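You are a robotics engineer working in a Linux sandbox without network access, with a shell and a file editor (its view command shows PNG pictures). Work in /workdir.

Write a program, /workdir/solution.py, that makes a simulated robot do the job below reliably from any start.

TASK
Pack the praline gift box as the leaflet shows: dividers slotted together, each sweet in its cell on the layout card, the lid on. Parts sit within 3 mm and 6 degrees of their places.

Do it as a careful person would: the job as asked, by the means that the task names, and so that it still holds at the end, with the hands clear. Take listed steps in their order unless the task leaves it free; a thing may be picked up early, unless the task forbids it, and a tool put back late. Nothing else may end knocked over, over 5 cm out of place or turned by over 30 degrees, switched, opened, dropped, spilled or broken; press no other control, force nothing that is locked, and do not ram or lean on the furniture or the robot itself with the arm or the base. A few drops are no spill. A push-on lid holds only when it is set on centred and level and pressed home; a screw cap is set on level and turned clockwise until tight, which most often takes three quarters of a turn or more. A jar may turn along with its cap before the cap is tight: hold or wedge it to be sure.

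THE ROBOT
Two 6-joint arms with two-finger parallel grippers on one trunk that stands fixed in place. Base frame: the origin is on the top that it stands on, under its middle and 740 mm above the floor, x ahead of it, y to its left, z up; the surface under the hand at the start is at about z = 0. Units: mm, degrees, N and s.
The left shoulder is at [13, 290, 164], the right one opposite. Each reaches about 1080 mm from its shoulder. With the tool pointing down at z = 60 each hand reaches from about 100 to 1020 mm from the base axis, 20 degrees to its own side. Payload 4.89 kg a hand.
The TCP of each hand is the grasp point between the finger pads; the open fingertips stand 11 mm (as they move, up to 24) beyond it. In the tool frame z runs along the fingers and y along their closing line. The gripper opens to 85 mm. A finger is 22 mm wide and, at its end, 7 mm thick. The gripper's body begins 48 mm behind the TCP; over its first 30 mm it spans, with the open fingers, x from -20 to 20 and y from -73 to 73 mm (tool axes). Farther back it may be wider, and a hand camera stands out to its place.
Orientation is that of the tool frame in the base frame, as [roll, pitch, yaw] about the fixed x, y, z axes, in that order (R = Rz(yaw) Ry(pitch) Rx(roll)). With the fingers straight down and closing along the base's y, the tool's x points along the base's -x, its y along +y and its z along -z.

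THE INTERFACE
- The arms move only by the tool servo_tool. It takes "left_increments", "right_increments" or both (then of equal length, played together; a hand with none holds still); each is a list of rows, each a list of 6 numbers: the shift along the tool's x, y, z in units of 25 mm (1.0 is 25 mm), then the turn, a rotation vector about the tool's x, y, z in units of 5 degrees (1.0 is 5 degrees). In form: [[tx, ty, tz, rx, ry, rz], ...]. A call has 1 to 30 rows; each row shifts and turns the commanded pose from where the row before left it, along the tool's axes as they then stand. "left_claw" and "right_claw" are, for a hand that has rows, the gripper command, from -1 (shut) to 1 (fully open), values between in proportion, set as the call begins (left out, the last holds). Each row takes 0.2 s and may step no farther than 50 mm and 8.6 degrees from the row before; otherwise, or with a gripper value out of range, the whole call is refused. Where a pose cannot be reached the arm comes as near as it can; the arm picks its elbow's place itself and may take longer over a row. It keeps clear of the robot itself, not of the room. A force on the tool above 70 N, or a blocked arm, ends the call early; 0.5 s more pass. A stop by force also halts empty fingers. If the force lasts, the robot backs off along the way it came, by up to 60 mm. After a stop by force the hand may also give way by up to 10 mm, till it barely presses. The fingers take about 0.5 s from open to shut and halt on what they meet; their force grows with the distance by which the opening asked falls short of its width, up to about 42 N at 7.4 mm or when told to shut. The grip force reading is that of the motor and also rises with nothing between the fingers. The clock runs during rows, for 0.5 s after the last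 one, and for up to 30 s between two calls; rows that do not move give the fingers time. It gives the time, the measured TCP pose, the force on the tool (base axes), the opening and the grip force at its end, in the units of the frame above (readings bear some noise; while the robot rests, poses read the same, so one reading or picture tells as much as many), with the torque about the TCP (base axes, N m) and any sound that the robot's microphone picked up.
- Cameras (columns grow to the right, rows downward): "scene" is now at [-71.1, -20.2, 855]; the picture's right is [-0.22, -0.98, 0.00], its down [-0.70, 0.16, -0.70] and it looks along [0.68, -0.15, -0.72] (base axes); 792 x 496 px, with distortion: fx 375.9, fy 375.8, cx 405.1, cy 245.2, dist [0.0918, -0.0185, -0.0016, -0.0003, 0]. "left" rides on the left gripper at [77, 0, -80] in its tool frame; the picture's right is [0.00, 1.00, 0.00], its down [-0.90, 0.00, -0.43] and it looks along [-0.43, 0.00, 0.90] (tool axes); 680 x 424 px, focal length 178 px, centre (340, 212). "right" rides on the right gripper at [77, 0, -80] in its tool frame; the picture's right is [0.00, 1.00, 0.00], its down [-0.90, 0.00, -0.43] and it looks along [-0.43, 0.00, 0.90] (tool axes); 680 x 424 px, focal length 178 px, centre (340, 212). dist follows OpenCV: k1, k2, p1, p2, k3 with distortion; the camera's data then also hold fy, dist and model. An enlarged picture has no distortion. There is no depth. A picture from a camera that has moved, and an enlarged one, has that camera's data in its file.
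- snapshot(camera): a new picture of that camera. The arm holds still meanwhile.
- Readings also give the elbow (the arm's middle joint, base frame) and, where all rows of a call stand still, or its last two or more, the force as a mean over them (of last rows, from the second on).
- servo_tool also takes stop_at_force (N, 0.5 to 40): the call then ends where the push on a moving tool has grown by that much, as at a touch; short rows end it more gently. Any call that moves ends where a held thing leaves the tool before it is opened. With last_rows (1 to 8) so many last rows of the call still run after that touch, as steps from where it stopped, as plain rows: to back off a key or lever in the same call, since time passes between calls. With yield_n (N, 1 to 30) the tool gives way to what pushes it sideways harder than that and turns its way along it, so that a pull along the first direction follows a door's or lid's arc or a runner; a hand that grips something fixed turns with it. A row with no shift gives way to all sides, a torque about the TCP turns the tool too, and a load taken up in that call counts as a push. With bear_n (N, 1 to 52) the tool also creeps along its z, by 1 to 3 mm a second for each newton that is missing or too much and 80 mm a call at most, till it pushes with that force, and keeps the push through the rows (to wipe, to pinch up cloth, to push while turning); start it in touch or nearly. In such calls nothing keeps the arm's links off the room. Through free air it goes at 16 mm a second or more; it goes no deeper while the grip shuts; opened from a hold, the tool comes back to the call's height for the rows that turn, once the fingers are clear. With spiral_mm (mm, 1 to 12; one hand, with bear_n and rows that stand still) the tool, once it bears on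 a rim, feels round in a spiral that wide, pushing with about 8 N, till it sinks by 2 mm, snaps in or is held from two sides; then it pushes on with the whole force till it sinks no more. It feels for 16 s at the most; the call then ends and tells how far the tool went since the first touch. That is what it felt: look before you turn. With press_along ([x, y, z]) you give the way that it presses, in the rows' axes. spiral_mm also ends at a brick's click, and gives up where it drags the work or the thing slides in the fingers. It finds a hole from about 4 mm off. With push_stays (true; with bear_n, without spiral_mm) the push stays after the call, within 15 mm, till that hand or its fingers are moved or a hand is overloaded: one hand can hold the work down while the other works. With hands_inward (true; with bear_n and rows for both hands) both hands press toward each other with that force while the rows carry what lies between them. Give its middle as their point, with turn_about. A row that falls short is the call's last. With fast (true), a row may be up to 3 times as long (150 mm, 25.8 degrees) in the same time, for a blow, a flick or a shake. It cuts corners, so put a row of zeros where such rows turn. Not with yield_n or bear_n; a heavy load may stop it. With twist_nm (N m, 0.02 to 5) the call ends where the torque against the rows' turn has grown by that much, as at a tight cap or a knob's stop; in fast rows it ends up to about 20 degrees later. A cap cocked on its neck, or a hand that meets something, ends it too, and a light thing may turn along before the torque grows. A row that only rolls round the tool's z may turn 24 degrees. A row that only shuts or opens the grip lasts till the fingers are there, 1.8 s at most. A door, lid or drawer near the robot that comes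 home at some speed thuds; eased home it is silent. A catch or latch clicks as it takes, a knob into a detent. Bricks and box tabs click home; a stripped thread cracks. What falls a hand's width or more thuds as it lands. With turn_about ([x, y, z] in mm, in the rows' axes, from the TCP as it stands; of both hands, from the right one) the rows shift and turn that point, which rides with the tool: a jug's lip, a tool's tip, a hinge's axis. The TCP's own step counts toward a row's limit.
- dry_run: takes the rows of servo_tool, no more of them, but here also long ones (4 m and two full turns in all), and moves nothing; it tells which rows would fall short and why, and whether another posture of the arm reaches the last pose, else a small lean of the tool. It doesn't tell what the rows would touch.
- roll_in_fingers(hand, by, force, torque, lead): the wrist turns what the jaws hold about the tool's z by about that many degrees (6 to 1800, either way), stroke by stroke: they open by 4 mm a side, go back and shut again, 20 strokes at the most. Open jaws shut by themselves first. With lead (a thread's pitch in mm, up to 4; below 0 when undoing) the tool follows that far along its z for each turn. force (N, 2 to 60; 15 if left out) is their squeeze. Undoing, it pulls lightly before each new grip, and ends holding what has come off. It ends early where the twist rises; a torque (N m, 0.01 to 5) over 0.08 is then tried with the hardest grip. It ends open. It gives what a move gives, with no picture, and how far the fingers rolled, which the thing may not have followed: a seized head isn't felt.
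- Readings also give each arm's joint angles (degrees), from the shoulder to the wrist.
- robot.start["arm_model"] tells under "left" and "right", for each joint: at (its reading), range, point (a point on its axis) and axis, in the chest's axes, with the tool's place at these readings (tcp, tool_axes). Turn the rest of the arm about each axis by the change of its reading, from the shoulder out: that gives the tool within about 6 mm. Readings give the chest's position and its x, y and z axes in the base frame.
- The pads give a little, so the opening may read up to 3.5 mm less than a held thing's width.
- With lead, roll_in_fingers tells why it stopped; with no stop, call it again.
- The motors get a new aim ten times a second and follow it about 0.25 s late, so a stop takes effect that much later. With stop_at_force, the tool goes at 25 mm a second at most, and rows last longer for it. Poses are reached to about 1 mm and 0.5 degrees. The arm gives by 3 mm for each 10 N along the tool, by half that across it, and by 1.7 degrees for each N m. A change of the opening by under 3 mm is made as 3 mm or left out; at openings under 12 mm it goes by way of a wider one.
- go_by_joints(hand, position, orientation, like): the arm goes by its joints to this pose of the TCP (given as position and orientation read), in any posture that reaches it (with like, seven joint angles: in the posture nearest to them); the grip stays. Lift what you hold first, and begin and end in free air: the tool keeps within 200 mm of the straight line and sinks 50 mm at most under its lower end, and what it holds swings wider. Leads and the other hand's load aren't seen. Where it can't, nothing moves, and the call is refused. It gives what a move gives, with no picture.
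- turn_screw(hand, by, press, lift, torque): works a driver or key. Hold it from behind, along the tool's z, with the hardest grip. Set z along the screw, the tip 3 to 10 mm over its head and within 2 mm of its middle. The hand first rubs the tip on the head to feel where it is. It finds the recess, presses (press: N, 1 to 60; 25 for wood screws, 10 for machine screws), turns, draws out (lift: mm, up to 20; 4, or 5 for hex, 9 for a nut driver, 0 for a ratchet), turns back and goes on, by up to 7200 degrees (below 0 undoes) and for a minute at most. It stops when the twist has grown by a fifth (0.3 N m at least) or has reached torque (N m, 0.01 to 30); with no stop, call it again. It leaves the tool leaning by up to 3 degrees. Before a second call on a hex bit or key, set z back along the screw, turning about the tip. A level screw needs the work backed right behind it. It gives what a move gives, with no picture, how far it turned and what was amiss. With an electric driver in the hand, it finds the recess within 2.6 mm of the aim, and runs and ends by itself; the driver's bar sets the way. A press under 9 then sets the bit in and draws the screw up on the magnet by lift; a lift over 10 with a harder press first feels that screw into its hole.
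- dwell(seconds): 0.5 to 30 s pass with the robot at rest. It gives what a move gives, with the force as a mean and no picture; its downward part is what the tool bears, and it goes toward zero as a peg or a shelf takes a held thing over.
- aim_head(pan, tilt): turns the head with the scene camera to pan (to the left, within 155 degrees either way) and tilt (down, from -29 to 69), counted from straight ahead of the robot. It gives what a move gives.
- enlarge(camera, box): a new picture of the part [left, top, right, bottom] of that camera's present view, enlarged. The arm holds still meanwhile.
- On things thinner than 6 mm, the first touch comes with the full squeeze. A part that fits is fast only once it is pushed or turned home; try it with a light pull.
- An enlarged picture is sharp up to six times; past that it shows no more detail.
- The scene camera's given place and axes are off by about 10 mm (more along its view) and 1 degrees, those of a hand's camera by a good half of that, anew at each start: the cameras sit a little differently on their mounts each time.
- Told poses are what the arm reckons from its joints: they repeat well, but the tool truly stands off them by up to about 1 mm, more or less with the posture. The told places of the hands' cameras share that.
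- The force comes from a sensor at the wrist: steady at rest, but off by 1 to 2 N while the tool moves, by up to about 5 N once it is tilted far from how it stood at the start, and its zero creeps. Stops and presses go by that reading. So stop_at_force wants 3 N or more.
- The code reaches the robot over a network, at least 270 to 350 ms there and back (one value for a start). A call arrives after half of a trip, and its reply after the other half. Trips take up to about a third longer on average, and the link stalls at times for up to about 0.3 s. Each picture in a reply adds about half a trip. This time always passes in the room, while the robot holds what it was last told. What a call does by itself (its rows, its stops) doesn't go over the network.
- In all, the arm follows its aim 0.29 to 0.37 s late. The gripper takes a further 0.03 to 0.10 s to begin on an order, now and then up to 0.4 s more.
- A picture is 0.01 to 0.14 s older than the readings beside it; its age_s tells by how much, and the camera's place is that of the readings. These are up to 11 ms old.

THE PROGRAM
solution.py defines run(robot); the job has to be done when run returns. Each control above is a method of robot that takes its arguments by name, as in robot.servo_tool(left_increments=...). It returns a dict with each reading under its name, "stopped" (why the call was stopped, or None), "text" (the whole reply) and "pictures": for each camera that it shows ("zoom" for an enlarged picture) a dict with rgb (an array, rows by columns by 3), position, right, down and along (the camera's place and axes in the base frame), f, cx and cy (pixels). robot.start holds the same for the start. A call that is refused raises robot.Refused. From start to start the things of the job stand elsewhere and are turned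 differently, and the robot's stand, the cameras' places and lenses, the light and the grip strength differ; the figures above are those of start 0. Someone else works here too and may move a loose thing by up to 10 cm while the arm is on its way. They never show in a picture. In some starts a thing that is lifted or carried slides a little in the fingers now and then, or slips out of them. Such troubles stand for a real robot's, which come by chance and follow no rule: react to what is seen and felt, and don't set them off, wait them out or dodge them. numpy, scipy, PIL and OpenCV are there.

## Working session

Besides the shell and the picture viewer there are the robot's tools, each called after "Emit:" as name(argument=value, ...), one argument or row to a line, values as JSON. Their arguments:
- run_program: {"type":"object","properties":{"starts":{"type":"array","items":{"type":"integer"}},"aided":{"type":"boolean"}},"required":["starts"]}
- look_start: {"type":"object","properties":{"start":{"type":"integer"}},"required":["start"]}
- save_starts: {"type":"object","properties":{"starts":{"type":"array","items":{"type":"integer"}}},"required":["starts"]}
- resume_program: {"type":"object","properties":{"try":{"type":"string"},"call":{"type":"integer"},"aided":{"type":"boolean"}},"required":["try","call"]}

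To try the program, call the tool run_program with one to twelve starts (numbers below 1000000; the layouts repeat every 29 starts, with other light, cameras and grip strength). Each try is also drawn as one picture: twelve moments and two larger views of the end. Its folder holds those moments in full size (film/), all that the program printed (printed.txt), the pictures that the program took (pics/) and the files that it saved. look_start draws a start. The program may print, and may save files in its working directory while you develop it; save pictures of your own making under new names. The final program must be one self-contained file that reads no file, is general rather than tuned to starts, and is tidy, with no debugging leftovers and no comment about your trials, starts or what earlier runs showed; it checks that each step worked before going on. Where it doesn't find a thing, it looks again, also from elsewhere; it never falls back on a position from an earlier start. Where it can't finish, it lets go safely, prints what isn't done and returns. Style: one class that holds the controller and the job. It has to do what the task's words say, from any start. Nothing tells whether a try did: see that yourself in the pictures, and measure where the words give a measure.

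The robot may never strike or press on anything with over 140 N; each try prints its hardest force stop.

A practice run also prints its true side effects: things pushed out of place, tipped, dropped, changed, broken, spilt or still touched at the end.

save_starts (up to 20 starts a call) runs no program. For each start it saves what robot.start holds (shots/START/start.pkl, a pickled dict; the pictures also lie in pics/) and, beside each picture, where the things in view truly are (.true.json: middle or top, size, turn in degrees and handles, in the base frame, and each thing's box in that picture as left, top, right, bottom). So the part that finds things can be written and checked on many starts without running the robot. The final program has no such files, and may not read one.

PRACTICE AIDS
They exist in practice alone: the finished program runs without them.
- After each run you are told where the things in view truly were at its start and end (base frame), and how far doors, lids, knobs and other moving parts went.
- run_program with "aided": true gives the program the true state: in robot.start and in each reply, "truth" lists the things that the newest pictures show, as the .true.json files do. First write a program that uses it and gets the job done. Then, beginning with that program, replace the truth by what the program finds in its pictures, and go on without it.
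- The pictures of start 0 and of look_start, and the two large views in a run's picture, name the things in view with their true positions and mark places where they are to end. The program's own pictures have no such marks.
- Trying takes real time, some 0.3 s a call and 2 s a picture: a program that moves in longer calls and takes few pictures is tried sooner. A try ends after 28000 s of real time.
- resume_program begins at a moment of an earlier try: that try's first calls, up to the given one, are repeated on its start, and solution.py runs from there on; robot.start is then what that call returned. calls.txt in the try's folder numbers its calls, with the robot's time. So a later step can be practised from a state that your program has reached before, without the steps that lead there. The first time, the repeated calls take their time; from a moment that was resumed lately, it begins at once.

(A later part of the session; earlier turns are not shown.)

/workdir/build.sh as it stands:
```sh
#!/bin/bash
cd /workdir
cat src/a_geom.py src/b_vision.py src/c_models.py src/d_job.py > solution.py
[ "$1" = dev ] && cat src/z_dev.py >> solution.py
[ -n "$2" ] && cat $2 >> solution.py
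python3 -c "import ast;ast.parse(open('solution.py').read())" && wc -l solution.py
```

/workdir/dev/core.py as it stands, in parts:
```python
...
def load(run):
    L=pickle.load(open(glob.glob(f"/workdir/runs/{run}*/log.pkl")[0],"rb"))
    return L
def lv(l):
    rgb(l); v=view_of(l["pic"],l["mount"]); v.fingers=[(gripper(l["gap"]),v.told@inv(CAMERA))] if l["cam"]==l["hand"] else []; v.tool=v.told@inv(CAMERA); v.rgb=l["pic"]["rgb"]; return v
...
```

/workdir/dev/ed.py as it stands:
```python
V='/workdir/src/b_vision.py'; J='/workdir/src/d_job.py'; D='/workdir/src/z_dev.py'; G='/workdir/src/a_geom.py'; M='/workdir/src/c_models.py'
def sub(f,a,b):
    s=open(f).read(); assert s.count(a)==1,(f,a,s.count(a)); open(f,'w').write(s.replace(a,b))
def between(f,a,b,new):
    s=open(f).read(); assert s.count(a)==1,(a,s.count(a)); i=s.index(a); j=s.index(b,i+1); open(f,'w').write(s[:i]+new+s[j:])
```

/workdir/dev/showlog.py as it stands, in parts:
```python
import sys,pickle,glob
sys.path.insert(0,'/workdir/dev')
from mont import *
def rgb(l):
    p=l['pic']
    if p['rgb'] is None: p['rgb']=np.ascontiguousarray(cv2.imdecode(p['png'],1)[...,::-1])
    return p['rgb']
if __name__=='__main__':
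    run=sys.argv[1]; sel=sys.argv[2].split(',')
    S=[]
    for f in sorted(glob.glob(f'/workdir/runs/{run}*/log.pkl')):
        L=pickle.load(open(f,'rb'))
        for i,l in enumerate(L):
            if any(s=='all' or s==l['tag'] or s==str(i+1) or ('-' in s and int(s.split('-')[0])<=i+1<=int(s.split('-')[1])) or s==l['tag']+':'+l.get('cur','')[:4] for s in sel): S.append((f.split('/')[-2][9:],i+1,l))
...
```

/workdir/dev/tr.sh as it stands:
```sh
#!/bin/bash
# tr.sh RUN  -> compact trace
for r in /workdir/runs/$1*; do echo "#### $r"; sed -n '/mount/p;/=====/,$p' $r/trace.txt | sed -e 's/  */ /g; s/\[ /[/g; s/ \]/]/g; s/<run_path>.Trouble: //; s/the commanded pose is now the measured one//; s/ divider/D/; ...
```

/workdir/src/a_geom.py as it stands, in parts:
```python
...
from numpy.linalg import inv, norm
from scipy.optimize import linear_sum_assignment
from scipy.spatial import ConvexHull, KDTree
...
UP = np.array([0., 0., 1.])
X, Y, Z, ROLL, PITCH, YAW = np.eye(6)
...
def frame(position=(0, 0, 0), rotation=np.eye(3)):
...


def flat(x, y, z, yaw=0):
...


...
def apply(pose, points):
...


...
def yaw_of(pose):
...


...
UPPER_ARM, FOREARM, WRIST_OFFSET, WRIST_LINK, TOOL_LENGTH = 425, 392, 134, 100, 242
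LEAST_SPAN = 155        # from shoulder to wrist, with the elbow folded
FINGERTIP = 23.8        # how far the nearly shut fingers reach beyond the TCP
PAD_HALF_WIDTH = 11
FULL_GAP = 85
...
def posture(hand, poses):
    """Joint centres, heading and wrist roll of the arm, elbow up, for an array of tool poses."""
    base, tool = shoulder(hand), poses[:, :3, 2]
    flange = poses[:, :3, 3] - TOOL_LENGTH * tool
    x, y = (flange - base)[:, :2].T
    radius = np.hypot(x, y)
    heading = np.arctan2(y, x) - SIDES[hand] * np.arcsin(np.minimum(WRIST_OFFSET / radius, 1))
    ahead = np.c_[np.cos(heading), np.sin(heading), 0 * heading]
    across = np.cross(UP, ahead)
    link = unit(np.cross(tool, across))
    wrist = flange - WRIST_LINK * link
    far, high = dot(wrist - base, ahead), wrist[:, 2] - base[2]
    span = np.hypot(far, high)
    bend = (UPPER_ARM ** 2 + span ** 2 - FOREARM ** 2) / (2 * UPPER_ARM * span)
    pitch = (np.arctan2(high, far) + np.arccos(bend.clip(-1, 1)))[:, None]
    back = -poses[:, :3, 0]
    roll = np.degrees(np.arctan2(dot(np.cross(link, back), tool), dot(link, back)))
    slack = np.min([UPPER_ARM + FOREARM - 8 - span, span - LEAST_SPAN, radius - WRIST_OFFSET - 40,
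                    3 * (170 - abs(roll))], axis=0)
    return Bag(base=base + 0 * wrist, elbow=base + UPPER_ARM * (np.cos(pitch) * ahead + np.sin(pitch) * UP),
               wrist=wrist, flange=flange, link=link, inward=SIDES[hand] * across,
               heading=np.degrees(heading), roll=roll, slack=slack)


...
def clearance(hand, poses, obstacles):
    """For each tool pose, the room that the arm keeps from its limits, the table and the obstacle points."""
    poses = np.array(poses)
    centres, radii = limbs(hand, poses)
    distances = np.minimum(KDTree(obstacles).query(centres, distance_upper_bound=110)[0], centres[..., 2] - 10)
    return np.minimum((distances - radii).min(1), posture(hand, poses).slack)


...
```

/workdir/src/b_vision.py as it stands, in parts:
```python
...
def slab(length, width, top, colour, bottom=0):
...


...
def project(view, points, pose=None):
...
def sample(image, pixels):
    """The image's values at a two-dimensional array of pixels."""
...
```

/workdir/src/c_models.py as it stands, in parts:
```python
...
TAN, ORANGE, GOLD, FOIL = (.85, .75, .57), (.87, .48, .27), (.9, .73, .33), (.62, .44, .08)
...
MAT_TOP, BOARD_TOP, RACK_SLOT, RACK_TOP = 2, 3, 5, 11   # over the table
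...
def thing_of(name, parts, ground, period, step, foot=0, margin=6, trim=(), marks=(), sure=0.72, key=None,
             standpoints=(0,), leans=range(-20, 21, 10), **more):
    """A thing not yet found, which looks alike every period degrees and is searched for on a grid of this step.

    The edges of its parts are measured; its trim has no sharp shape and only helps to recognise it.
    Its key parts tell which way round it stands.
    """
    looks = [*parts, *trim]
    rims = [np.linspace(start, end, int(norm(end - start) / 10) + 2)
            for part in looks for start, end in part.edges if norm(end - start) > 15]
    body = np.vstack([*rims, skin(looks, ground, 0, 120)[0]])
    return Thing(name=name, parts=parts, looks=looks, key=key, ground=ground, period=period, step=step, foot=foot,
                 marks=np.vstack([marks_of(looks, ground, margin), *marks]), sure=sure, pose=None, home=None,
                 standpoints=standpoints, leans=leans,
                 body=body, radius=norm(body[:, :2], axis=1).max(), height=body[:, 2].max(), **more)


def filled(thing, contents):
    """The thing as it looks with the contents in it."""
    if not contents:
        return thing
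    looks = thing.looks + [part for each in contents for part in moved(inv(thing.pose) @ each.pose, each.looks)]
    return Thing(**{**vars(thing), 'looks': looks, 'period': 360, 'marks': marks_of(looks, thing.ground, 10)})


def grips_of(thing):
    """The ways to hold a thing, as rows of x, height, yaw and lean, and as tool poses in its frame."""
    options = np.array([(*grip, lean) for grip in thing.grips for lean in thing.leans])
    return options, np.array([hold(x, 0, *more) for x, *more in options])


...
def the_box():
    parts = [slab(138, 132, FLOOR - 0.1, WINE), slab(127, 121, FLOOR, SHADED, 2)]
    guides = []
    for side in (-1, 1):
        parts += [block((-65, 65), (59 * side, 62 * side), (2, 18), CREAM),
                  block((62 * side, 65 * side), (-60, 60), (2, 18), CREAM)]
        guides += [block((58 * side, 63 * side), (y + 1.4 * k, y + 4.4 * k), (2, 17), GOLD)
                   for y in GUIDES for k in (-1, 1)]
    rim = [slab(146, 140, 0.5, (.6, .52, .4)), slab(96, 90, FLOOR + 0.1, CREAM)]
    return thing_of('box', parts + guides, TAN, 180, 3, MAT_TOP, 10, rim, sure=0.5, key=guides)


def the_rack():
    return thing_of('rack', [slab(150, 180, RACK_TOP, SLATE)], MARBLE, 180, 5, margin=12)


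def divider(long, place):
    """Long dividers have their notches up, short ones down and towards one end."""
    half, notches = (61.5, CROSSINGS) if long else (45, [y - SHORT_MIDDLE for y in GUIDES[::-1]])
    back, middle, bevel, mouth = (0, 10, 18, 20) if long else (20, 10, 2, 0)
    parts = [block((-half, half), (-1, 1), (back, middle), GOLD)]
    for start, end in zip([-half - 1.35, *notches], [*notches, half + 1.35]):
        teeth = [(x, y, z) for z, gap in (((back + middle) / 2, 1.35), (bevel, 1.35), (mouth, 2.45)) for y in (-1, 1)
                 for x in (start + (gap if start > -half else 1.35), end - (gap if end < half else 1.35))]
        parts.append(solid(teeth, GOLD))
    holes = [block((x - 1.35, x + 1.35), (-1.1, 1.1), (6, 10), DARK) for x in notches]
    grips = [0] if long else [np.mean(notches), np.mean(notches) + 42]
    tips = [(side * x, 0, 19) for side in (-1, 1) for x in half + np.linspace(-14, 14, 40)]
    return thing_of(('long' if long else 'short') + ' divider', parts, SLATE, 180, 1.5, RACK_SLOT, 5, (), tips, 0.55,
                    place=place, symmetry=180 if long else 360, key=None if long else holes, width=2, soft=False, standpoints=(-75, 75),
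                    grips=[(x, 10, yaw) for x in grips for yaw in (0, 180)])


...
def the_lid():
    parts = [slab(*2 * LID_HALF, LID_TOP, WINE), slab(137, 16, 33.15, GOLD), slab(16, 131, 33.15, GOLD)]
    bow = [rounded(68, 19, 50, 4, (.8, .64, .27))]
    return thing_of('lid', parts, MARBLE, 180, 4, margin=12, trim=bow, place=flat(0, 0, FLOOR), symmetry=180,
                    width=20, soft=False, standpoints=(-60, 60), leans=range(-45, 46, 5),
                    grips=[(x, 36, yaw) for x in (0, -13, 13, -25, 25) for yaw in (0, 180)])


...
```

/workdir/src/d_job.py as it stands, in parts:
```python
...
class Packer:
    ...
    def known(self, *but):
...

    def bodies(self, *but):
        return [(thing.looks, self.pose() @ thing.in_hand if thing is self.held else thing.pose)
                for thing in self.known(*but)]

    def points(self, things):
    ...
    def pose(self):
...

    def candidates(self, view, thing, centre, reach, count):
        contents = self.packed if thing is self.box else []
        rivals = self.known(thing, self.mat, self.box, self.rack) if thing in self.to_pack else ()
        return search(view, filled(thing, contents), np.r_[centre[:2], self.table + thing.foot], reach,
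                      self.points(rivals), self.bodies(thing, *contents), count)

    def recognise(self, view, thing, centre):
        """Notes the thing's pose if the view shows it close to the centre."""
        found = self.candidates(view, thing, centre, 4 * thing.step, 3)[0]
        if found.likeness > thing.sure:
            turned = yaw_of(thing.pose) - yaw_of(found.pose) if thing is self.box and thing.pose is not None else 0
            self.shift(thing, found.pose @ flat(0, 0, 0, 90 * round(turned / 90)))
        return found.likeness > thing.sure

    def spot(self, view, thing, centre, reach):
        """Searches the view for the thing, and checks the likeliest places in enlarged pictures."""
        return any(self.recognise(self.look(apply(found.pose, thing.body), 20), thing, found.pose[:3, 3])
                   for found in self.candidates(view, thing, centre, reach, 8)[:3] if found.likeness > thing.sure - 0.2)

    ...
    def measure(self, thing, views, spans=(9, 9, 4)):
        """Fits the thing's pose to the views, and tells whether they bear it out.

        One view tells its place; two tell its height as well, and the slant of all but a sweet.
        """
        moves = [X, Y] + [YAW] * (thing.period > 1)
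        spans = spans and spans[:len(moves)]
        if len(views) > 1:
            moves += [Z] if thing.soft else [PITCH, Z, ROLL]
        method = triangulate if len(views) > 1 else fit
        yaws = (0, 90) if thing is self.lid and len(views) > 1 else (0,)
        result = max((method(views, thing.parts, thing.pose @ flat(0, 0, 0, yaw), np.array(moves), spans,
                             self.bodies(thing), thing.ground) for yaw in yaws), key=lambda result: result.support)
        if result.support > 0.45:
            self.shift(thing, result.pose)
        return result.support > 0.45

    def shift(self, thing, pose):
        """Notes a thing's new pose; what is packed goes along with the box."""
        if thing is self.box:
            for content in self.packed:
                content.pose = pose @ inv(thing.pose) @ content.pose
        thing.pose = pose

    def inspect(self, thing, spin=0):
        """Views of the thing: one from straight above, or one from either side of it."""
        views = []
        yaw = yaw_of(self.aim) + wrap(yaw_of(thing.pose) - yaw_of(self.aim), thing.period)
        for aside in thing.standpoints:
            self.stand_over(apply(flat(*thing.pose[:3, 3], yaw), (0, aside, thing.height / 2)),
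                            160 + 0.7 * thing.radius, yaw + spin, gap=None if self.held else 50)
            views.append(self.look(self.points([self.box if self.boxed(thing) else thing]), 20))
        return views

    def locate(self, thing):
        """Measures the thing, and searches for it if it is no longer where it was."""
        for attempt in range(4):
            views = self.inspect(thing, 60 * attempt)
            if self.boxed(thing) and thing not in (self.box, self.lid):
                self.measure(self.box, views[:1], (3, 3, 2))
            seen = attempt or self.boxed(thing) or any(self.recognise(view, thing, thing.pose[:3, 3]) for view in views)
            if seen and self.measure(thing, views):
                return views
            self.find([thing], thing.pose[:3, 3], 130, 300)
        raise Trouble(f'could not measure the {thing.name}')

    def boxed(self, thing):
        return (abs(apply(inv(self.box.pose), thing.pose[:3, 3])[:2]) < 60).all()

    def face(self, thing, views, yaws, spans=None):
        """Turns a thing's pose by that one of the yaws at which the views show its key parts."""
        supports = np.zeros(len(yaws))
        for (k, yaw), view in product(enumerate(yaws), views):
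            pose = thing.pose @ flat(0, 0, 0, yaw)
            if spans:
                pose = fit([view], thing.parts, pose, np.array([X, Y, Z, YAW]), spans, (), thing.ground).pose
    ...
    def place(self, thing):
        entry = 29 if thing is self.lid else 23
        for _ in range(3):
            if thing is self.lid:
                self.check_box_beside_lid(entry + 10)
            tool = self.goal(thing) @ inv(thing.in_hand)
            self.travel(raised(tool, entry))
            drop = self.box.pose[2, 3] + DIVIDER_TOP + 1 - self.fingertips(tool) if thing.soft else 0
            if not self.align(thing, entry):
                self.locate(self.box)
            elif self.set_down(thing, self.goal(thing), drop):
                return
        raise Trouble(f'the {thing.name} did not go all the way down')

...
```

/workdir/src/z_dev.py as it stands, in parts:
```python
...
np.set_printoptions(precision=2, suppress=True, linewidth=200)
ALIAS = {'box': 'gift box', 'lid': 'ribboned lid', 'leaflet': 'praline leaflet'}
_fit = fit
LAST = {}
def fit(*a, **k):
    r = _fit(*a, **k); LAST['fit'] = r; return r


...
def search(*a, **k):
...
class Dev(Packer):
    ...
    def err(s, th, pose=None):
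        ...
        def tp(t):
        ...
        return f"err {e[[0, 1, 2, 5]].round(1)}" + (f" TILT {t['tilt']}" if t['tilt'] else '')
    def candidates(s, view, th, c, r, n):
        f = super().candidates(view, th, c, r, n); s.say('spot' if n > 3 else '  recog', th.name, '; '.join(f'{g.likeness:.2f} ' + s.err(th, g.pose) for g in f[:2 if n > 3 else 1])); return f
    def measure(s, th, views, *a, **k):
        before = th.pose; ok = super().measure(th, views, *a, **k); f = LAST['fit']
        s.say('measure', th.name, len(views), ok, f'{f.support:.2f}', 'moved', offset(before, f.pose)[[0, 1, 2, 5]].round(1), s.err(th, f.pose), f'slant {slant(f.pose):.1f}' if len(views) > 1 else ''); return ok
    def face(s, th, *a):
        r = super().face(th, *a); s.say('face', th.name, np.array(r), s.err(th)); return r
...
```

```bash
cd /workdir && cat > dev/e1.py <<'E'
from ed import *
sub(G,"from scipy.optimize","from scipy.ndimage import uniform_filter1d\nfrom scipy.optimize")
sub(G,"LEAST_SPAN = 155        # from shoulder to wrist, with the elbow folded\n","LEAST_SPAN = 155        # from shoulder to wrist, with the elbow folded\nLEAST_RADIUS = 205      # from the shoulder's axis to the gripper\n")
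sub(G,"                    3 * (170 - abs(roll))], axis=0)","                    norm((poses[:, :3, 3] - 60 * tool - base)[:, :2], axis=1) - LEAST_RADIUS,\n                    3 * (170 - abs(roll))], axis=0)")
sub(G,'''    """For each tool pose, the room that the arm keeps from its limits, the table and the obstacle points."""''','''    """For each tool pose, the room that the arm keeps from its limits, itself, the table and the obstacle points."""''')
sub(G,'''    return np.minimum((distances - radii).min(1), posture(hand, poses).slack)''','''    to_itself = norm(centres[:, -12:, None] - centres[:, None, :20], axis=3).min((1, 2)) - radii[0] - radii[-1] - 15
    return np.min([(distances - radii).min(1), to_itself, posture(hand, poses).slack], axis=0)''')
open(V,'a').write('''

def search_rim(view, box, centre, reach, others):
    """The box's likeliest poses, found by its bright rim, which shows whatever lies in the box or shades it."""
    pitch, found = 1.5, []
    half = np.round(box.rim[:2] / pitch).astype(int)
    axis = np.arange(-reach - box.radius, reach + box.radius, pitch)
    grid = np.stack(np.meshgrid(axis, axis, 0, indexing='ij'), -1)[:, :, 0]
    for yaw in range(0, 180, 2):
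        plane, score = flat(*centre, yaw), 0
        light = sample(view.shades, project(view, apply(plane, grid + box.rim[2] * UP)))[..., 0]
        for k in (0, 1):
            ridge = light - np.maximum(np.roll(light, 2, k), np.roll(light, -2, k))
            sides = uniform_filter1d(ridge.clip(0, 0.08), 2 * half[1 - k], 1 - k).clip(0) ** 0.5
            score = score + np.roll(sides, half[k], k) + np.roll(sides, -half[k], k)
        found.append(Bag(score=score.max(), pose=plane @ frame(grid.reshape(-1, 3)[score.argmax()])))
    found = sorted(found, key=lambda candidate: -candidate.score)[:4]
    for candidate in found:
        moves = np.array([X, Y, Z, YAW])
        candidate.likeness = fit([view], box.parts, candidate.pose, moves, (3, 3, 8, 2), others, box.ground).support
    return sorted(found, key=lambda candidate: -candidate.likeness)
''')
between(M,'def filled(','def grips_of(','')
between(M,"    rim = [slab(146","\n\ndef the_rack","    return thing_of('box', parts + guides, TAN, 180, 3, MAT_TOP, sure=0.5, key=guides, standpoints=(-45, 45),\n                    rim=np.array([63.5, 60.5, 18]))\n")
between(J,'    def candidates(','    def spot(','''    def candidates(self, view, thing, centre, reach, count):
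        centre = np.r_[centre[:2], self.table + thing.foot]
        if thing is self.box:
            return search_rim(view, thing, centre, reach, view.hidden)
        rivals = self.known(thing, self.mat, self.box, self.rack) if thing in self.to_pack else ()
        return search(view, thing, centre, reach, self.points(rivals), self.bodies(thing), count)

    def recognise(self, view, thing, centre):
        """Notes the thing's pose if the view shows it close to the centre; the box keeps its way round."""
        found = self.candidates(view, thing, centre, 4 * thing.step, 3)[0]
        if found.likeness > thing.sure:
            turned = yaw_of(thing.pose) - yaw_of(found.pose) if thing is self.box and thing.pose is not None else 0
            self.shift(thing, found.pose @ flat(0, 0, 0, 180 * round(turned / 180)))
        return found.likeness > thing.sure

'''.replace('view.hidden','self.bodies(thing, *self.packed)'))
sub(J,'''        if result.support > 0.45:
            self.shift(thing, result.pose)
        return result.support > 0.45
''','''        borne_out = result.support > (0.45 if spans else 0.3)
        if borne_out:
            self.shift(thing, result.pose)
        return borne_out
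''')
sub(J,"moves += [Z] if thing.soft else [PITCH, Z, ROLL]","moves += [Z] if thing.soft else [PITCH, Z, ROLL]")
sub(M,"standpoints=(0,), leans=range(-20, 21, 10), **more):","standpoints=(0,), leans=range(-20, 21, 10), soft=False, **more):")
sub(M,"standpoints=standpoints, leans=leans,\n","standpoints=standpoints, leans=leans, soft=soft,\n")
sub(M,"width=2, soft=False, standpoints=(-75, 75),\n                    grips","width=2,\n                    standpoints=(-75, 75), grips")
sub(M,"width=20, soft=False, standpoints","width=20, standpoints")
sub(D,"before = th.pose; ok = super().measure(th, views, *a, **k); f = LAST['fit']","before = th.pose; LAST['all'] = []; ok = super().measure(th, views, *a, **k); f = max([r for r in LAST['all'] if len(r.outlines) == len(views)] or [LAST['fit']], key=lambda r: r.support)")
sub(D,"LAST['fit'] = r; return r","LAST['fit'] = r; LAST.setdefault('all', []).append(r); return r")
E
cd dev && python3 e1.py && cat > w7.py <<'E'
from off import *
import time
for run in sys.argv[1:]:
  for d in sorted(glob.glob(f'/workdir/runs/{run}*')):
    d=d.split('/')[-1]; L=load(d); o=[]
    for k,l in enumerate(L):
        if l['tag']=='find' and (k<5 or d=='034_start56' and 63<k<86 or l['cur'][:3]=='lid' or k<17):
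            b=[t for t in l['truth'] if t['name']=='gift box']
            if not b: continue
            lid=[t for t in l['truth'] if t['name']=='ribboned lid']
            if lid and norm(np.subtract(lid[0]['centre'],b[0]['centre'])[:2])<100: continue
            v=lv(l); box=the_box(); c=tp(b[0])[:3,3]+[30,-20,0]; c[2]=2+l['table']; t=time.time()
            f=search_rim(v,box,c,110,()); e=err(box,f[0].pose,l['truth']); o.append(f"#{k+1} {f[0].likeness:.2f}"+('' if norm(e[:2])<16 and abs(e[5])<4 else f' BAD{e[[0,1,5]].round()}'))
    print(d,' '.join(o[:12]),round(time.time()-t,1))
E
python3 w7.py 034 033 029
```

```text
034_start30 #4 0.94 #7 0.55 #16 0.60 0.7
034_start34 #4 0.88 #7 0.55 #16 0.59 0.8
034_start38 #4 0.83 #7 0.55 BAD[8. 8. 4.] #16 0.58 0.7
034_start49 #4 0.82 #7 0.44 #11 0.47 #13 0.46 #134 0.70 0.7
034_start54 #4 0.85 #7 0.51 #16 0.56 BAD[-3. -1.  4.] 0.7
034_start56 #4 0.85 #7 0.56 #16 0.59 #65 0.91 #67 0.91 #71 0.93 #74 0.80 #76 0.87 #79 0.83 #81 0.78 #84 0.79 0.8
033_start20 #4 0.94 #7 0.61 #11 0.62 #14 0.66 #163 0.84 #178 0.46 #181 0.58 #182 0.48 #186 0.26 #190 0.38 #192 0.47 #193 0.76 0.6
033_start25 #4 0.82 BAD[ -2. -13.   4.] #7 0.54 #16 0.55 #196 0.72 #200 0.72 #204 0.73 #208 0.73 0.9
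033_start27 #4 0.91 #7 0.60 #16 0.60 0.7
033_start9 #4 0.97 #7 0.58 #16 0.60 0.7
029_start0 #4 0.87 #7 0.53 #16 0.55 0.7
029_start1 #4 0.98 #7 0.60 #12 0.61 #13 0.58 0.8
029_start2 #4 0.83 #7 0.60 #12 0.59 #13 0.53 BAD[-17. -10.   3.] 0.8
029_start3 #4 0.94 #7 0.63 #16 0.65 0.7
029_start4 #4 0.95 #7 0.52 #12 0.46 0.7
029_start5 #4 0.94 #7 0.62 #16 0.62 0.7
```

```bash
cd /workdir && cat > dev/e1.py <<'E'
from ed import *
between(V,"    found = sorted(found, key=lambda candidate: -candidate.score)[:4]","    return sorted(found, key=lambda candidate: -candidate.likeness)",'''    fits = [fit([view], box.parts, candidate.pose, np.array([X, Y, Z, YAW]), (3, 3, 8, 3), others, box.ground)
            for candidate in sorted(found, key=lambda candidate: -candidate.score)[:4]]
    found = [Bag(pose=flat(*each.pose[:2, 3], centre[2], yaw_of(each.pose)), likeness=each.support) for each in fits]
''')
between(J,'    def shift(','    def inspect(','''    def shift(self, thing, pose):
        """Notes a thing's new pose; what is in the box goes along with it."""
        for content in self.contents(thing):
            content.pose = pose @ inv(thing.pose) @ content.pose
        thing.pose = pose

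''')
sub(J,"self.bodies(thing, *self.packed))","self.bodies(thing, *self.contents(thing)))")
sub(J,'''            if self.boxed(thing) and thing not in (self.box, self.lid):
                self.measure(self.box, views[:1], (3, 3, 2))
''','''            if thing in self.contents(self.box) and not self.measure(self.box, views[:1], (3, 3, 2)):
                self.locate(self.box)
                continue
''')
between(J,'    def boxed(','    def face(','')
sub(J,'    def bodies(self, *but):','''    def boxed(self, thing):
        return (abs(apply(inv(self.box.pose), thing.pose[:3, 3])[:2]) < 60).all()

    def contents(self, thing):
        """What lies in the thing, which is nothing unless it is the box."""
        loose = [other for other in self.known(self.held, self.lid) if other in self.to_pack]
        return [other for other in loose if thing is self.box and self.boxed(other)]

    def bodies(self, *but):''')
sub(J,"entry = 29 if thing is self.lid else 23","entry = 23 if thing in self.dividers else 29")
E
cd dev && python3 e1.py && cd .. && dev/tr.sh 034_start38 130 | grep -A16 "= foil"; python3 dev/showlog.py 034_start38 95,96,97 3
```

```text
[250 #92] ===== foiled
[254 #94] recog foiled 0.87 err [0.7 1.5 0.9 -0.]
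[254 #94] m foiled 2 True 0.79 moved [0.3 -0.6 -0.1 0.] err [0. 1.8 0.9 -0.] slant 0.0
[254 #94] grip foiled [0. 0. 34.] lean 0 room 41
[256 #95] m foiled 1 True 0.81 moved [0.2 -0.4 0. 0.] err [-0.4 2. 0.9 -0.] 
[258 #95] lower 21.2 -> 22.2 [0.3, 0.2, 0.4]
[259 #95] LET GO the fingers missed the foiled
[265 #97] recog foiled 0.01 err [-10.3 63.4 0.9 -0.]
[265 #97] recog foiled 0.05 err [-17. 59.1 0.9 -0.]
[267 #98] spot foiled 0.81 err [-0.2 2. 0.9 -0.]; 0.81 err [-0.2 2. 0.9 -0.]
[268 #99] recog foiled 0.83 err [-0.2 2. 0.9 -0.]
[272 #101] m foiled 2 True 0.80 moved [0.2 0.3 -0.2 0.] err [-0.3 1.6 0.8 -0.] slant 0.0
[272 #101] grip foiled [0. 0. 34.] lean 0 room 49
[274 #102] m foiled 1 True 0.76 moved [0.4 -0. 0. 0.] err [-0.6 1.4 0.8 -0.] 
[276 #102] lower 20.9 -> 20.2 [0.1, -0.3, 0.1]
[277 #102] gap 22.8 -> 24.8 8.2
[280 #103] m box 1 True 0.98 moved [-0.1 0.3 0. 0.] err [0.2 1.5 0.9 0.5] 
[(424, 680), (424, 680), (424, 680)]
```

```bash
cd /workdir && ./build.sh dev
```

```text
1433 solution.py
```

Emit:
run_program(
  starts=[56,34,60,61,64,68,72,75],
  aided=true,
)

```text
start 56: the program ran to its end; ended at 874 s after 407 calls; force stops 0; side effects: none; picture: runs/037_start56/film.png
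truly, at the start (base frame, mm): gift box middle [740.0, 373.0, 11.0], turned 132.0 degrees; long divider middle [879.0, 221.0, 15.0], turned 135.0 degrees; short divider middle [941.0, 283.0, 15.0], turned 135.0 degrees; long divider middle [848.0, 190.0, 15.0], turned 135.0 degrees; short divider middle [910.0, 252.0, 15.0], turned 135.0 degrees; dark praline middle [544.0, 507.0, 16.0], turned 138.0 degrees; white praline middle [604.0, 514.0, 15.0], turned 130.0 degrees; raspberry praline middle [504.0, 557.0, 16.0], turned 139.0 degrees; pistachio praline middle [543.0, 589.0, 15.0], turned 106.0 degrees; foiled praline middle [576.0, 467.0, 16.0], turned 140.0 degrees; blueberry praline middle [577.0, 546.0, 15.0], turned 131.0 degrees; marzipan bar middle [619.0, 610.0, 15.0], turned 132.0 degrees; ribboned lid middle [1007.0, 52.0, 26.0], turned 172.0 degrees; praline leaflet middle [469.0, 347.0, 133.0], turned 137.0 degrees; layout card middle [781.0, -34.0, 89.0], turned 125.0 degrees
truly, at the end (base frame, mm): gift box middle [778.0, 335.0, 11.0], turned 144.0 degrees; long divider middle [793.0, 354.0, 16.0], turned 144.0 degrees; short divider middle [850.0, 300.0, 11.0], turned 50.0 degrees; long divider middle [768.0, 320.0, 16.0], turned 144.0 degrees; short divider middle [788.0, 312.0, 16.0], turned -126.0 degrees; dark praline middle [544.0, 507.0, 16.0], turned 138.0 degrees; white praline middle [604.0, 514.0, 15.0], turned 130.0 degrees; raspberry praline middle [504.0, 557.0, 16.0], turned 139.0 degrees; pistachio praline middle [543.0, 589.0, 15.0], turned 106.0 degrees; foiled praline middle [576.0, 467.0, 16.0], turned 140.0 degrees; blueberry praline middle [577.0, 546.0, 15.0], turned 131.0 degrees; marzipan bar middle [619.0, 610.0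, 15.0], turned 132.0 degrees; ribboned lid middle [1007.0, 52.0, 26.0], turned 172.0 degrees; praline leaflet middle [469.0, 347.0, 133.0], turned 137.0 degrees; layout card middle [781.0, -34.0, 89.0], turned 125.0 degrees; stamp body middle [530.0, -601.0, 37.0], turned -45.0 degrees
Trying again: the short divider did not go all the way down.
Trying again: could not measure the short divider.
Trying again: could not measure the short divider.
Trying again: could not measure the short divider.
Trying again: could not measure the short divider.
Trying again: could not measure the short divider.
Trying again: could not measure the short divider.
Trying again: could not measure the short divider.
Gave up: the short divider would not go into its place. Not packed: short divider, dark praline, white praline, raspberry praline, pistachio praline, foiled praline, blueberry praline, marzipan bar, lid.
calls 407 pics 186 cpu 153 wall 1060

start 34: the program ran to its end; ended at 1483 s after 748 calls; force stops 0; side effects: none; picture: runs/037_start34/film.png
truly, at the start (base frame, mm): gift box middle [357.0, 86.0, 11.0], turned -84.0 degrees; long divider middle [372.0, 315.0, 15.0], turned -90.0 degrees; short divider middle [284.0, 315.0, 15.0], turned -90.0 degrees; long divider middle [416.0, 315.0, 15.0], turned -90.0 degrees; short divider middle [328.0, 315.0, 15.0], turned -90.0 degrees; dark praline middle [418.0, -130.0, 16.0], turned -99.0 degrees; white praline middle [354.0, -82.0, 15.0], turned -76.0 degrees; raspberry praline middle [417.0, -191.0, 16.0], turned -94.0 degrees; pistachio praline middle [325.0, -188.0, 15.0], turned -87.0 degrees; foiled praline middle [419.0, -81.0, 16.0], turned -98.0 degrees; blueberry praline middle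 [322.0, -128.0, 15.0], turned -92.0 degrees; marzipan bar middle [277.0, -149.0, 15.0], turned -90.0 degrees; ribboned lid middle [282.0, 506.0, 26.0], turned -76.0 degrees; layout card middle [605.0, 428.0, 89.0], turned -106.0 degrees; praline leaflet middle [615.0, 17.0, 133.0], turned -90.0 degrees
truly, at the end (base frame, mm): gift box middle [358.0, 86.0, 11.0], turned -84.0 degrees; long divider middle [334.0, 83.0, 16.0], turned -84.0 degrees; short divider middle [374.0, 66.0, 16.0], turned 6.0 degrees; long divider middle [376.0, 88.0, 16.0], turned -84.0 degrees; short divider middle [369.0, 108.0, 16.0], turned 7.0 degrees; dark praline middle [393.0, 132.0, 19.0], turned -100.0 degrees; white praline middle [397.0, 90.0, 18.0], turned -83.0 degrees; raspberry praline middle [401.0, 49.0, 19.0], turned -94.0 degrees; pistachio praline middle [350.0, 127.0, 18.0], turned -90.0 degrees; foiled praline middle [354.0, 86.0, 19.0], turned -95.0 degrees; blueberry praline middle [359.0, 44.0, 18.0], turned -81.0 degrees; marzipan bar middle [315.0, -59.0, 13.0], turned -88.0 degrees; ribboned lid middle [282.0, 506.0, 26.0], turned -76.0 degrees; praline leaflet middle [615.0, 17.0, 133.0], turned -90.0 degrees
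Trying again: stopped in row 9 (left hand): the held thing left the tool; the commanded pose is now the measured one.
Trying again: could not measure the marzipan bar.
Trying again: could not measure the marzipan bar.
Trying again: could not measure the marzipan bar.
Trying again: could not measure the marzipan bar.
Trying again: could not measure the marzipan bar.
Trying again: could not measure the marzipan bar.
Trying again: could not measure the marzipan bar.
Gave up: the marzipan bar would not go into its place. Not packed: marzipan bar, lid.
calls 748 pics 414 cpu 280 wall 1720

start 60: the program ran to its end; ended at 782 s after 393 calls; force stops 0; side effects: none; picture: runs/037_start60/film.png
truly, at the start (base frame, mm): gift box middle [765.0, -201.0, 11.0], turned 91.0 degrees; long divider middle [728.0, -415.0, 15.0], turned 90.0 degrees; short divider middle [816.0, -415.0, 15.0], turned 90.0 degrees; long divider middle [684.0, -415.0, 15.0], turned 90.0 degrees; short divider middle [772.0, -415.0, 15.0], turned 90.0 degrees; dark praline middle [690.0, 24.0, 16.0], turned 88.0 degrees; white praline middle [734.0, -18.0, 15.0], turned 97.0 degrees; raspberry praline middle [761.0, 76.0, 16.0], turned 97.0 degrees; pistachio praline middle [809.0, 103.0, 15.0], turned 90.0 degrees; foiled praline middle [692.0, -29.0, 16.0], turned 90.0 degrees; blueberry praline middle [759.0, 27.0, 15.0], turned 84.0 degrees; marzipan bar middle [809.0, 23.0, 15.0], turned 93.0 degrees; ribboned lid middle [743.0, -599.0, 26.0], turned 81.0 degrees; layout card middle [559.0, -468.0, 89.0], turned 103.0 degrees; praline leaflet middle [490.0, -60.0, 133.0], turned 93.0 degrees
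truly, at the end (base frame, mm): gift box middle [766.0, -201.0, 11.0], turned 90.0 degrees; long divider middle [789.0, -201.0, 16.0], turned 91.0 degrees; short divider middle [752.0, -180.0, 16.0], turned -179.0 degrees; long divider middle [747.0, -201.0, 16.0], turned 90.0 degrees; short divider middle [752.0, -222.0, 16.0], turned -180.0 degrees; dark praline middle [727.0, -245.0, 19.0], turned 92.0 degrees; white praline middle [727.0, -202.0, 18.0], turned 91.0 degrees; raspberry praline middle [727.0, -160.0, 19.0], turned 94.0 degrees; pistachio praline middle [770.0, -242.0, 18.0], turned 88.0 degrees; foiled praline middle [768.0, -202.0, 19.0], turned 93.0 degrees; blueberry praline middle [768.0, -159.0, 18.0], turned 87.0 degrees; marzipan bar middle [809.0, -201.0, 18.0], turned 90.0 degrees; ribboned lid middle [766.0, -201.0, 32.0], turned 90.0 degrees; layout card middle [559.0, -468.0, 89.0], turned 103.0 degrees; praline leaflet middle [490.0, -60.0, 133.0], turned 93.0 degrees
The box is packed and its lid is on.
calls 393 pics 156 cpu 114 wall 946

start 61: the program ran to its end; ended at 633 s after 346 calls; force stops 0; side effects: none; picture: runs/037_start61/film.png
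truly, at the start (base frame, mm): gift box middle [363.0, 52.0, 11.0], turned -88.0 degrees; long divider middle [372.0, 265.0, 15.0], turned -90.0 degrees; short divider middle [284.0, 265.0, 15.0], turned -90.0 degrees; long divider middle [416.0, 265.0, 15.0], turned -90.0 degrees; short divider middle [328.0, 265.0, 15.0], turned -90.0 degrees; dark praline middle [415.0, -176.0, 16.0], turned -90.0 degrees; white praline middle [363.0, -139.0, 15.0], turned -88.0 degrees; raspberry praline middle [413.0, -230.0, 16.0], turned -99.0 degrees; pistachio praline middle [360.0, -242.0, 15.0], turned -65.0 degrees; foiled praline middle [410.0, -110.0, 16.0], turned -89.0 degrees; blueberry praline middle [365.0, -186.0, 15.0], turned -100.0 degrees; marzipan bar middle [300.0, -167.0, 15.0], turned -93.0 degrees; ribboned lid middle [299.0, 455.0, 26.0], turned -115.0 degrees; praline leaflet middle [605.0, -25.0, 133.0], turned -95.0 degrees; layout card middle [520.0, 438.0, 89.0], turned -98.0 degrees; stamp leaflet middle [952.0, 600.0, 133.0], turned 90.0 degrees
truly, at the end (base frame, mm): gift box middle [364.0, 52.0, 11.0], turned -88.0 degrees; long divider middle [340.0, 51.0, 16.0], turned -88.0 degrees; short divider middle [378.0, 32.0, 16.0], turned 2.0 degrees; long divider middle [382.0, 53.0, 16.0], turned -88.0 degrees; short divider middle [376.0, 73.0, 16.0], turned 2.0 degrees; dark praline middle [401.0, 96.0, 19.0], turned -93.0 degrees; white praline middle [403.0, 53.0, 18.0], turned -88.0 degrees; raspberry praline middle [406.0, 11.0, 19.0], turned -100.0 degrees; pistachio praline middle [359.0, 94.0, 18.0], turned -68.0 degrees; foiled praline middle [361.0, 53.0, 19.0], turned -91.0 degrees; blueberry praline middle [362.0, 9.0,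 18.0], turned -85.0 degrees; marzipan bar middle [320.0, 50.0, 18.0], turned -88.0 degrees; ribboned lid middle [364.0, 52.0, 32.0], turned -88.0 degrees; praline leaflet middle [605.0, -25.0, 133.0], turned -95.0 degrees; layout card middle [520.0, 438.0, 89.0], turned -98.0 degrees
The box is packed and its lid is on.
calls 346 pics 124 cpu 86 wall 793

start 64: the program ran to its end; ended at 679 s after 334 calls; force stops 0; side effects: none; picture: runs/037_start64/film.png
truly, at the start (base frame, mm): gift box middle [732.0, 390.0, 11.0], turned 135.0 degrees; long divider middle [879.0, 221.0, 15.0], turned 135.0 degrees; short divider middle [941.0, 283.0, 15.0], turned 135.0 degrees; long divider middle [848.0, 190.0, 15.0], turned 135.0 degrees; short divider middle [910.0, 252.0, 15.0], turned 135.0 degrees; dark praline middle [534.0, 505.0, 16.0], turned 135.0 degrees; white praline middle [605.0, 509.0, 15.0], turned 134.0 degrees; raspberry praline middle [492.0, 547.0, 16.0], turned 141.0 degrees; pistachio praline middle [535.0, 569.0, 15.0], turned 138.0 degrees; foiled praline middle [575.0, 463.0, 16.0], turned 138.0 degrees; blueberry praline middle [580.0, 551.0, 15.0], turned 135.0 degrees; marzipan bar middle [614.0, 578.0, 15.0], turned 132.0 degrees; ribboned lid middle [1010.0, 85.0, 26.0], turned 162.0 degrees; praline leaflet middle [476.0, 327.0, 133.0], turned 129.0 degrees; layout card middle [782.0, 27.0, 89.0], turned 140.0 degrees
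truly, at the end (base frame, mm): gift box middle [731.0, 389.0, 11.0], turned 134.0 degrees; long divider middle [748.0, 405.0, 16.0], turned 135.0 degrees; short divider middle [706.0, 394.0, 16.0], turned -136.0 degrees; long divider middle [718.0, 376.0, 16.0], turned 135.0 degrees; short divider middle [736.0, 364.0, 16.0], turned -136.0 degrees; dark praline middle [732.0, 332.0, 19.0], turned 134.0 degrees; white praline middle [703.0, 362.0, 18.0], turned 134.0 degrees; raspberry praline middle [673.0, 392.0, 19.0], turned 146.0 degrees; pistachio praline middle [763.0, 361.0, 18.0], turned 138.0 degrees; foiled praline middle [733.0, 391.0, 19.0], turned 139.0 degrees; blueberry praline middle [703.0, 421.0, 18.0], turned 138.0 degrees; marzipan bar middle [762.0, 419.0, 18.0], turned 134.0 degrees; ribboned lid middle [730.0, 389.0, 32.0], turned 134.0 degrees; praline leaflet middle [476.0, 327.0, 133.0], turned 129.0 degrees; layout card middle [782.0, 27.0, 89.0], turned 140.0 degrees; stamp body middle [530.0, -601.0, 37.0], turned -45.0 degrees
The box is packed and its lid is on.
calls 334 pics 120 cpu 88 wall 818

start 68: the program ran to its end; ended at 635 s after 340 calls; force stops 0; side effects: none; picture: runs/037_start68/film.png
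truly, at the start (base frame, mm): gift box middle [363.0, 112.0, 11.0], turned -91.0 degrees; long divider middle [372.0, 315.0, 15.0], turned -90.0 degrees; short divider middle [284.0, 315.0, 15.0], turned -90.0 degrees; long divider middle [416.0, 315.0, 15.0], turned -90.0 degrees; short divider middle [328.0, 315.0, 15.0], turned -90.0 degrees; dark praline middle [412.0, -141.0, 16.0], turned -86.0 degrees; white praline middle [353.0, -87.0, 15.0], turned -101.0 degrees; raspberry praline middle [404.0, -194.0, 16.0], turned -83.0 degrees; pistachio praline middle [358.0, -177.0, 15.0], turned -95.0 degrees; foiled praline middle [410.0, -64.0, 16.0], turned -74.0 degrees; blueberry praline middle [347.0, -132.0, 15.0], turned -93.0 degrees; marzipan bar middle [288.0, -120.0, 15.0], turned -96.0 degrees; ribboned lid middle [266.0, 503.0, 26.0], turned -83.0 degrees; praline leaflet middle [619.0, -68.0, 133.0], turned -89.0 degrees; layout card middle [574.0, 310.0, 89.0], turned -73.0 degrees
truly, at the end (base frame, mm): gift box middle [363.0, 112.0, 11.0], turned -91.0 degrees; long divider middle [339.0, 112.0, 16.0], turned -91.0 degrees; short divider middle [377.0, 90.0, 16.0], turned -1.0 degrees; long divider middle [381.0, 111.0, 16.0], turned -91.0 degrees; short divider middle [377.0, 132.0, 16.0], turned -1.0 degrees; dark praline middle [404.0, 154.0, 19.0], turned -87.0 degrees; white praline middle [404.0, 111.0, 18.0], turned -90.0 degrees; raspberry praline middle [402.0, 70.0, 19.0], turned -86.0 degrees; pistachio praline middle [361.0, 154.0, 18.0], turned -95.0 degrees; foiled praline middle [360.0, 113.0, 19.0], turned -75.0 degrees; blueberry praline middle [360.0, 70.0, 18.0], turned -94.0 degrees; marzipan bar middle [320.0,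 112.0, 18.0], turned -91.0 degrees; ribboned lid middle [363.0, 112.0, 32.0], turned -91.0 degrees; praline leaflet middle [619.0, -68.0, 133.0], turned -89.0 degrees; layout card middle [574.0, 310.0, 89.0], turned -73.0 degrees
Trying again: the fingers met something over the blueberry praline.
The box is packed and its lid is on.
calls 340 pics 126 cpu 86 wall 801

start 72: the program ran to its end; ended at 1127 s after 538 calls; force stops 0; side effects: none; picture: runs/037_start72/film.png
truly, at the start (base frame, mm): gift box middle [735.0, 406.0, 11.0], turned 129.0 degrees; long divider middle [879.0, 221.0, 15.0], turned 135.0 degrees; short divider middle [941.0, 283.0, 15.0], turned 135.0 degrees; long divider middle [848.0, 190.0, 15.0], turned 135.0 degrees; short divider middle [910.0, 252.0, 15.0], turned 135.0 degrees; dark praline middle [537.0, 513.0, 16.0], turned 141.0 degrees; white praline middle [596.0, 507.0, 15.0], turned 131.0 degrees; raspberry praline middle [486.0, 560.0, 16.0], turned 135.0 degrees; pistachio praline middle [540.0, 593.0, 15.0], turned 132.0 degrees; foiled praline middle [574.0, 465.0, 16.0], turned 135.0 degrees; blueberry praline middle [571.0, 548.0, 15.0], turned 136.0 degrees; marzipan bar middle [628.0, 588.0, 15.0], turned 131.0 degrees; ribboned lid middle [1028.0, 50.0, 26.0], turned 125.0 degrees; praline leaflet middle [473.0, 344.0, 133.0], turned 132.0 degrees; layout card middle [824.0, 2.0, 89.0], turned 145.0 degrees
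truly, at the end (base frame, mm): gift box middle [736.0, 406.0, 11.0], turned 129.0 degrees; long divider middle [754.0, 421.0, 16.0], turned 129.0 degrees; short divider middle [712.0, 414.0, 16.0], turned -141.0 degrees; long divider middle [722.0, 395.0, 16.0], turned 129.0 degrees; short divider middle [738.0, 381.0, 16.0], turned -141.0 degrees; dark praline middle [731.0, 349.0, 19.0], turned 143.0 degrees; white praline middle [705.0, 382.0, 18.0], turned 129.0 degrees; raspberry praline middle [679.0, 415.0, 19.0], turned 135.0 degrees; pistachio praline middle [765.0, 375.0, 18.0], turned 130.0 degrees; foiled praline middle [737.0, 409.0, 19.0], turned 134.0 degrees; blueberry praline middle [711.0, 441.0, 18.0], turned 132.0 degrees; marzipan bar middle [713.0, 497.0, 26.0], turned 131.0 degrees; ribboned lid middle [1028.0, 50.0, 26.0], turned 125.0 degrees; praline leaflet middle [473.0, 344.0, 133.0], turned 132.0 degrees; stamp body middle [530.0, -601.0, 37.0], turned -45.0 degrees
Trying again: stopped in row 11 (left hand): the held thing left the tool; the commanded pose is now the measured one.
Trying again: could not measure the marzipan bar.
Trying again: could not measure the marzipan bar.
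Trying again: could not measure the marzipan bar.
Trying again: could not measure the marzipan bar.
Trying again: could not measure the marzipan bar.
Trying again: could not measure the marzipan bar.
Trying again: could not measure the marzipan bar.
Gave up: the marzipan bar would not go into its place. Not packed: marzipan bar, lid.
calls 538 pics 233 cpu 152 wall 1241

start 75: the program ran to its end; ended at 744 s after 378 calls; force stops 0; side effects: none; picture: runs/037_start75/film.png
truly, at the start (base frame, mm): gift box middle [738.0, 392.0, 11.0], turned 133.0 degrees; long divider middle [879.0, 221.0, 15.0], turned 135.0 degrees; short divider middle [941.0, 283.0, 15.0], turned 135.0 degrees; long divider middle [848.0, 190.0, 15.0], turned 135.0 degrees; short divider middle [910.0, 252.0, 15.0], turned 135.0 degrees; dark praline middle [534.0, 520.0, 16.0], turned 133.0 degrees; white praline middle [617.0, 518.0, 15.0], turned 143.0 degrees; raspberry praline middle [504.0, 561.0, 16.0], turned 130.0 degrees; pistachio praline middle [549.0, 595.0, 15.0], turned 132.0 degrees; foiled praline middle [584.0, 469.0, 16.0], turned 132.0 degrees; blueberry praline middle [572.0, 547.0, 15.0], turned 131.0 degrees; marzipan bar middle [622.0, 591.0, 15.0], turned 135.0 degrees; ribboned lid middle [1024.0, 70.0, 26.0], turned 171.0 degrees; praline leaflet middle [442.0, 358.0, 133.0], turned 134.0 degrees; layout card middle [759.0, -13.0, 89.0], turned 128.0 degrees
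truly, at the end (base frame, mm): gift box middle [737.0, 391.0, 11.0], turned 133.0 degrees; long divider middle [755.0, 408.0, 16.0], turned 134.0 degrees; short divider middle [713.0, 397.0, 16.0], turned -136.0 degrees; long divider middle [725.0, 379.0, 16.0], turned 133.0 degrees; short divider middle [742.0, 367.0, 16.0], turned -136.0 degrees; dark praline middle [738.0, 334.0, 19.0], turned 136.0 degrees; white praline middle [709.0, 364.0, 18.0], turned 133.0 degrees; raspberry praline middle [680.0, 396.0, 19.0], turned 129.0 degrees; pistachio praline middle [769.0, 363.0, 18.0], turned 130.0 degrees; foiled praline middle [740.0, 393.0, 19.0], turned 131.0 degrees; blueberry praline middle [710.0, 424.0, 18.0], turned 137.0 degrees; marzipan bar middle [770.0, 422.0, 18.0], turned 134.0 degrees; ribboned lid middle [737.0, 391.0, 32.0], turned 134.0 degrees; praline leaflet middle [442.0, 358.0, 133.0], turned 134.0 degrees; layout card middle [759.0, -13.0, 89.0], turned 128.0 degrees; stamp body middle [530.0, -601.0, 37.0], turned -45.0 degrees
The box is packed and its lid is on.
calls 378 pics 134 cpu 94 wall 885
```

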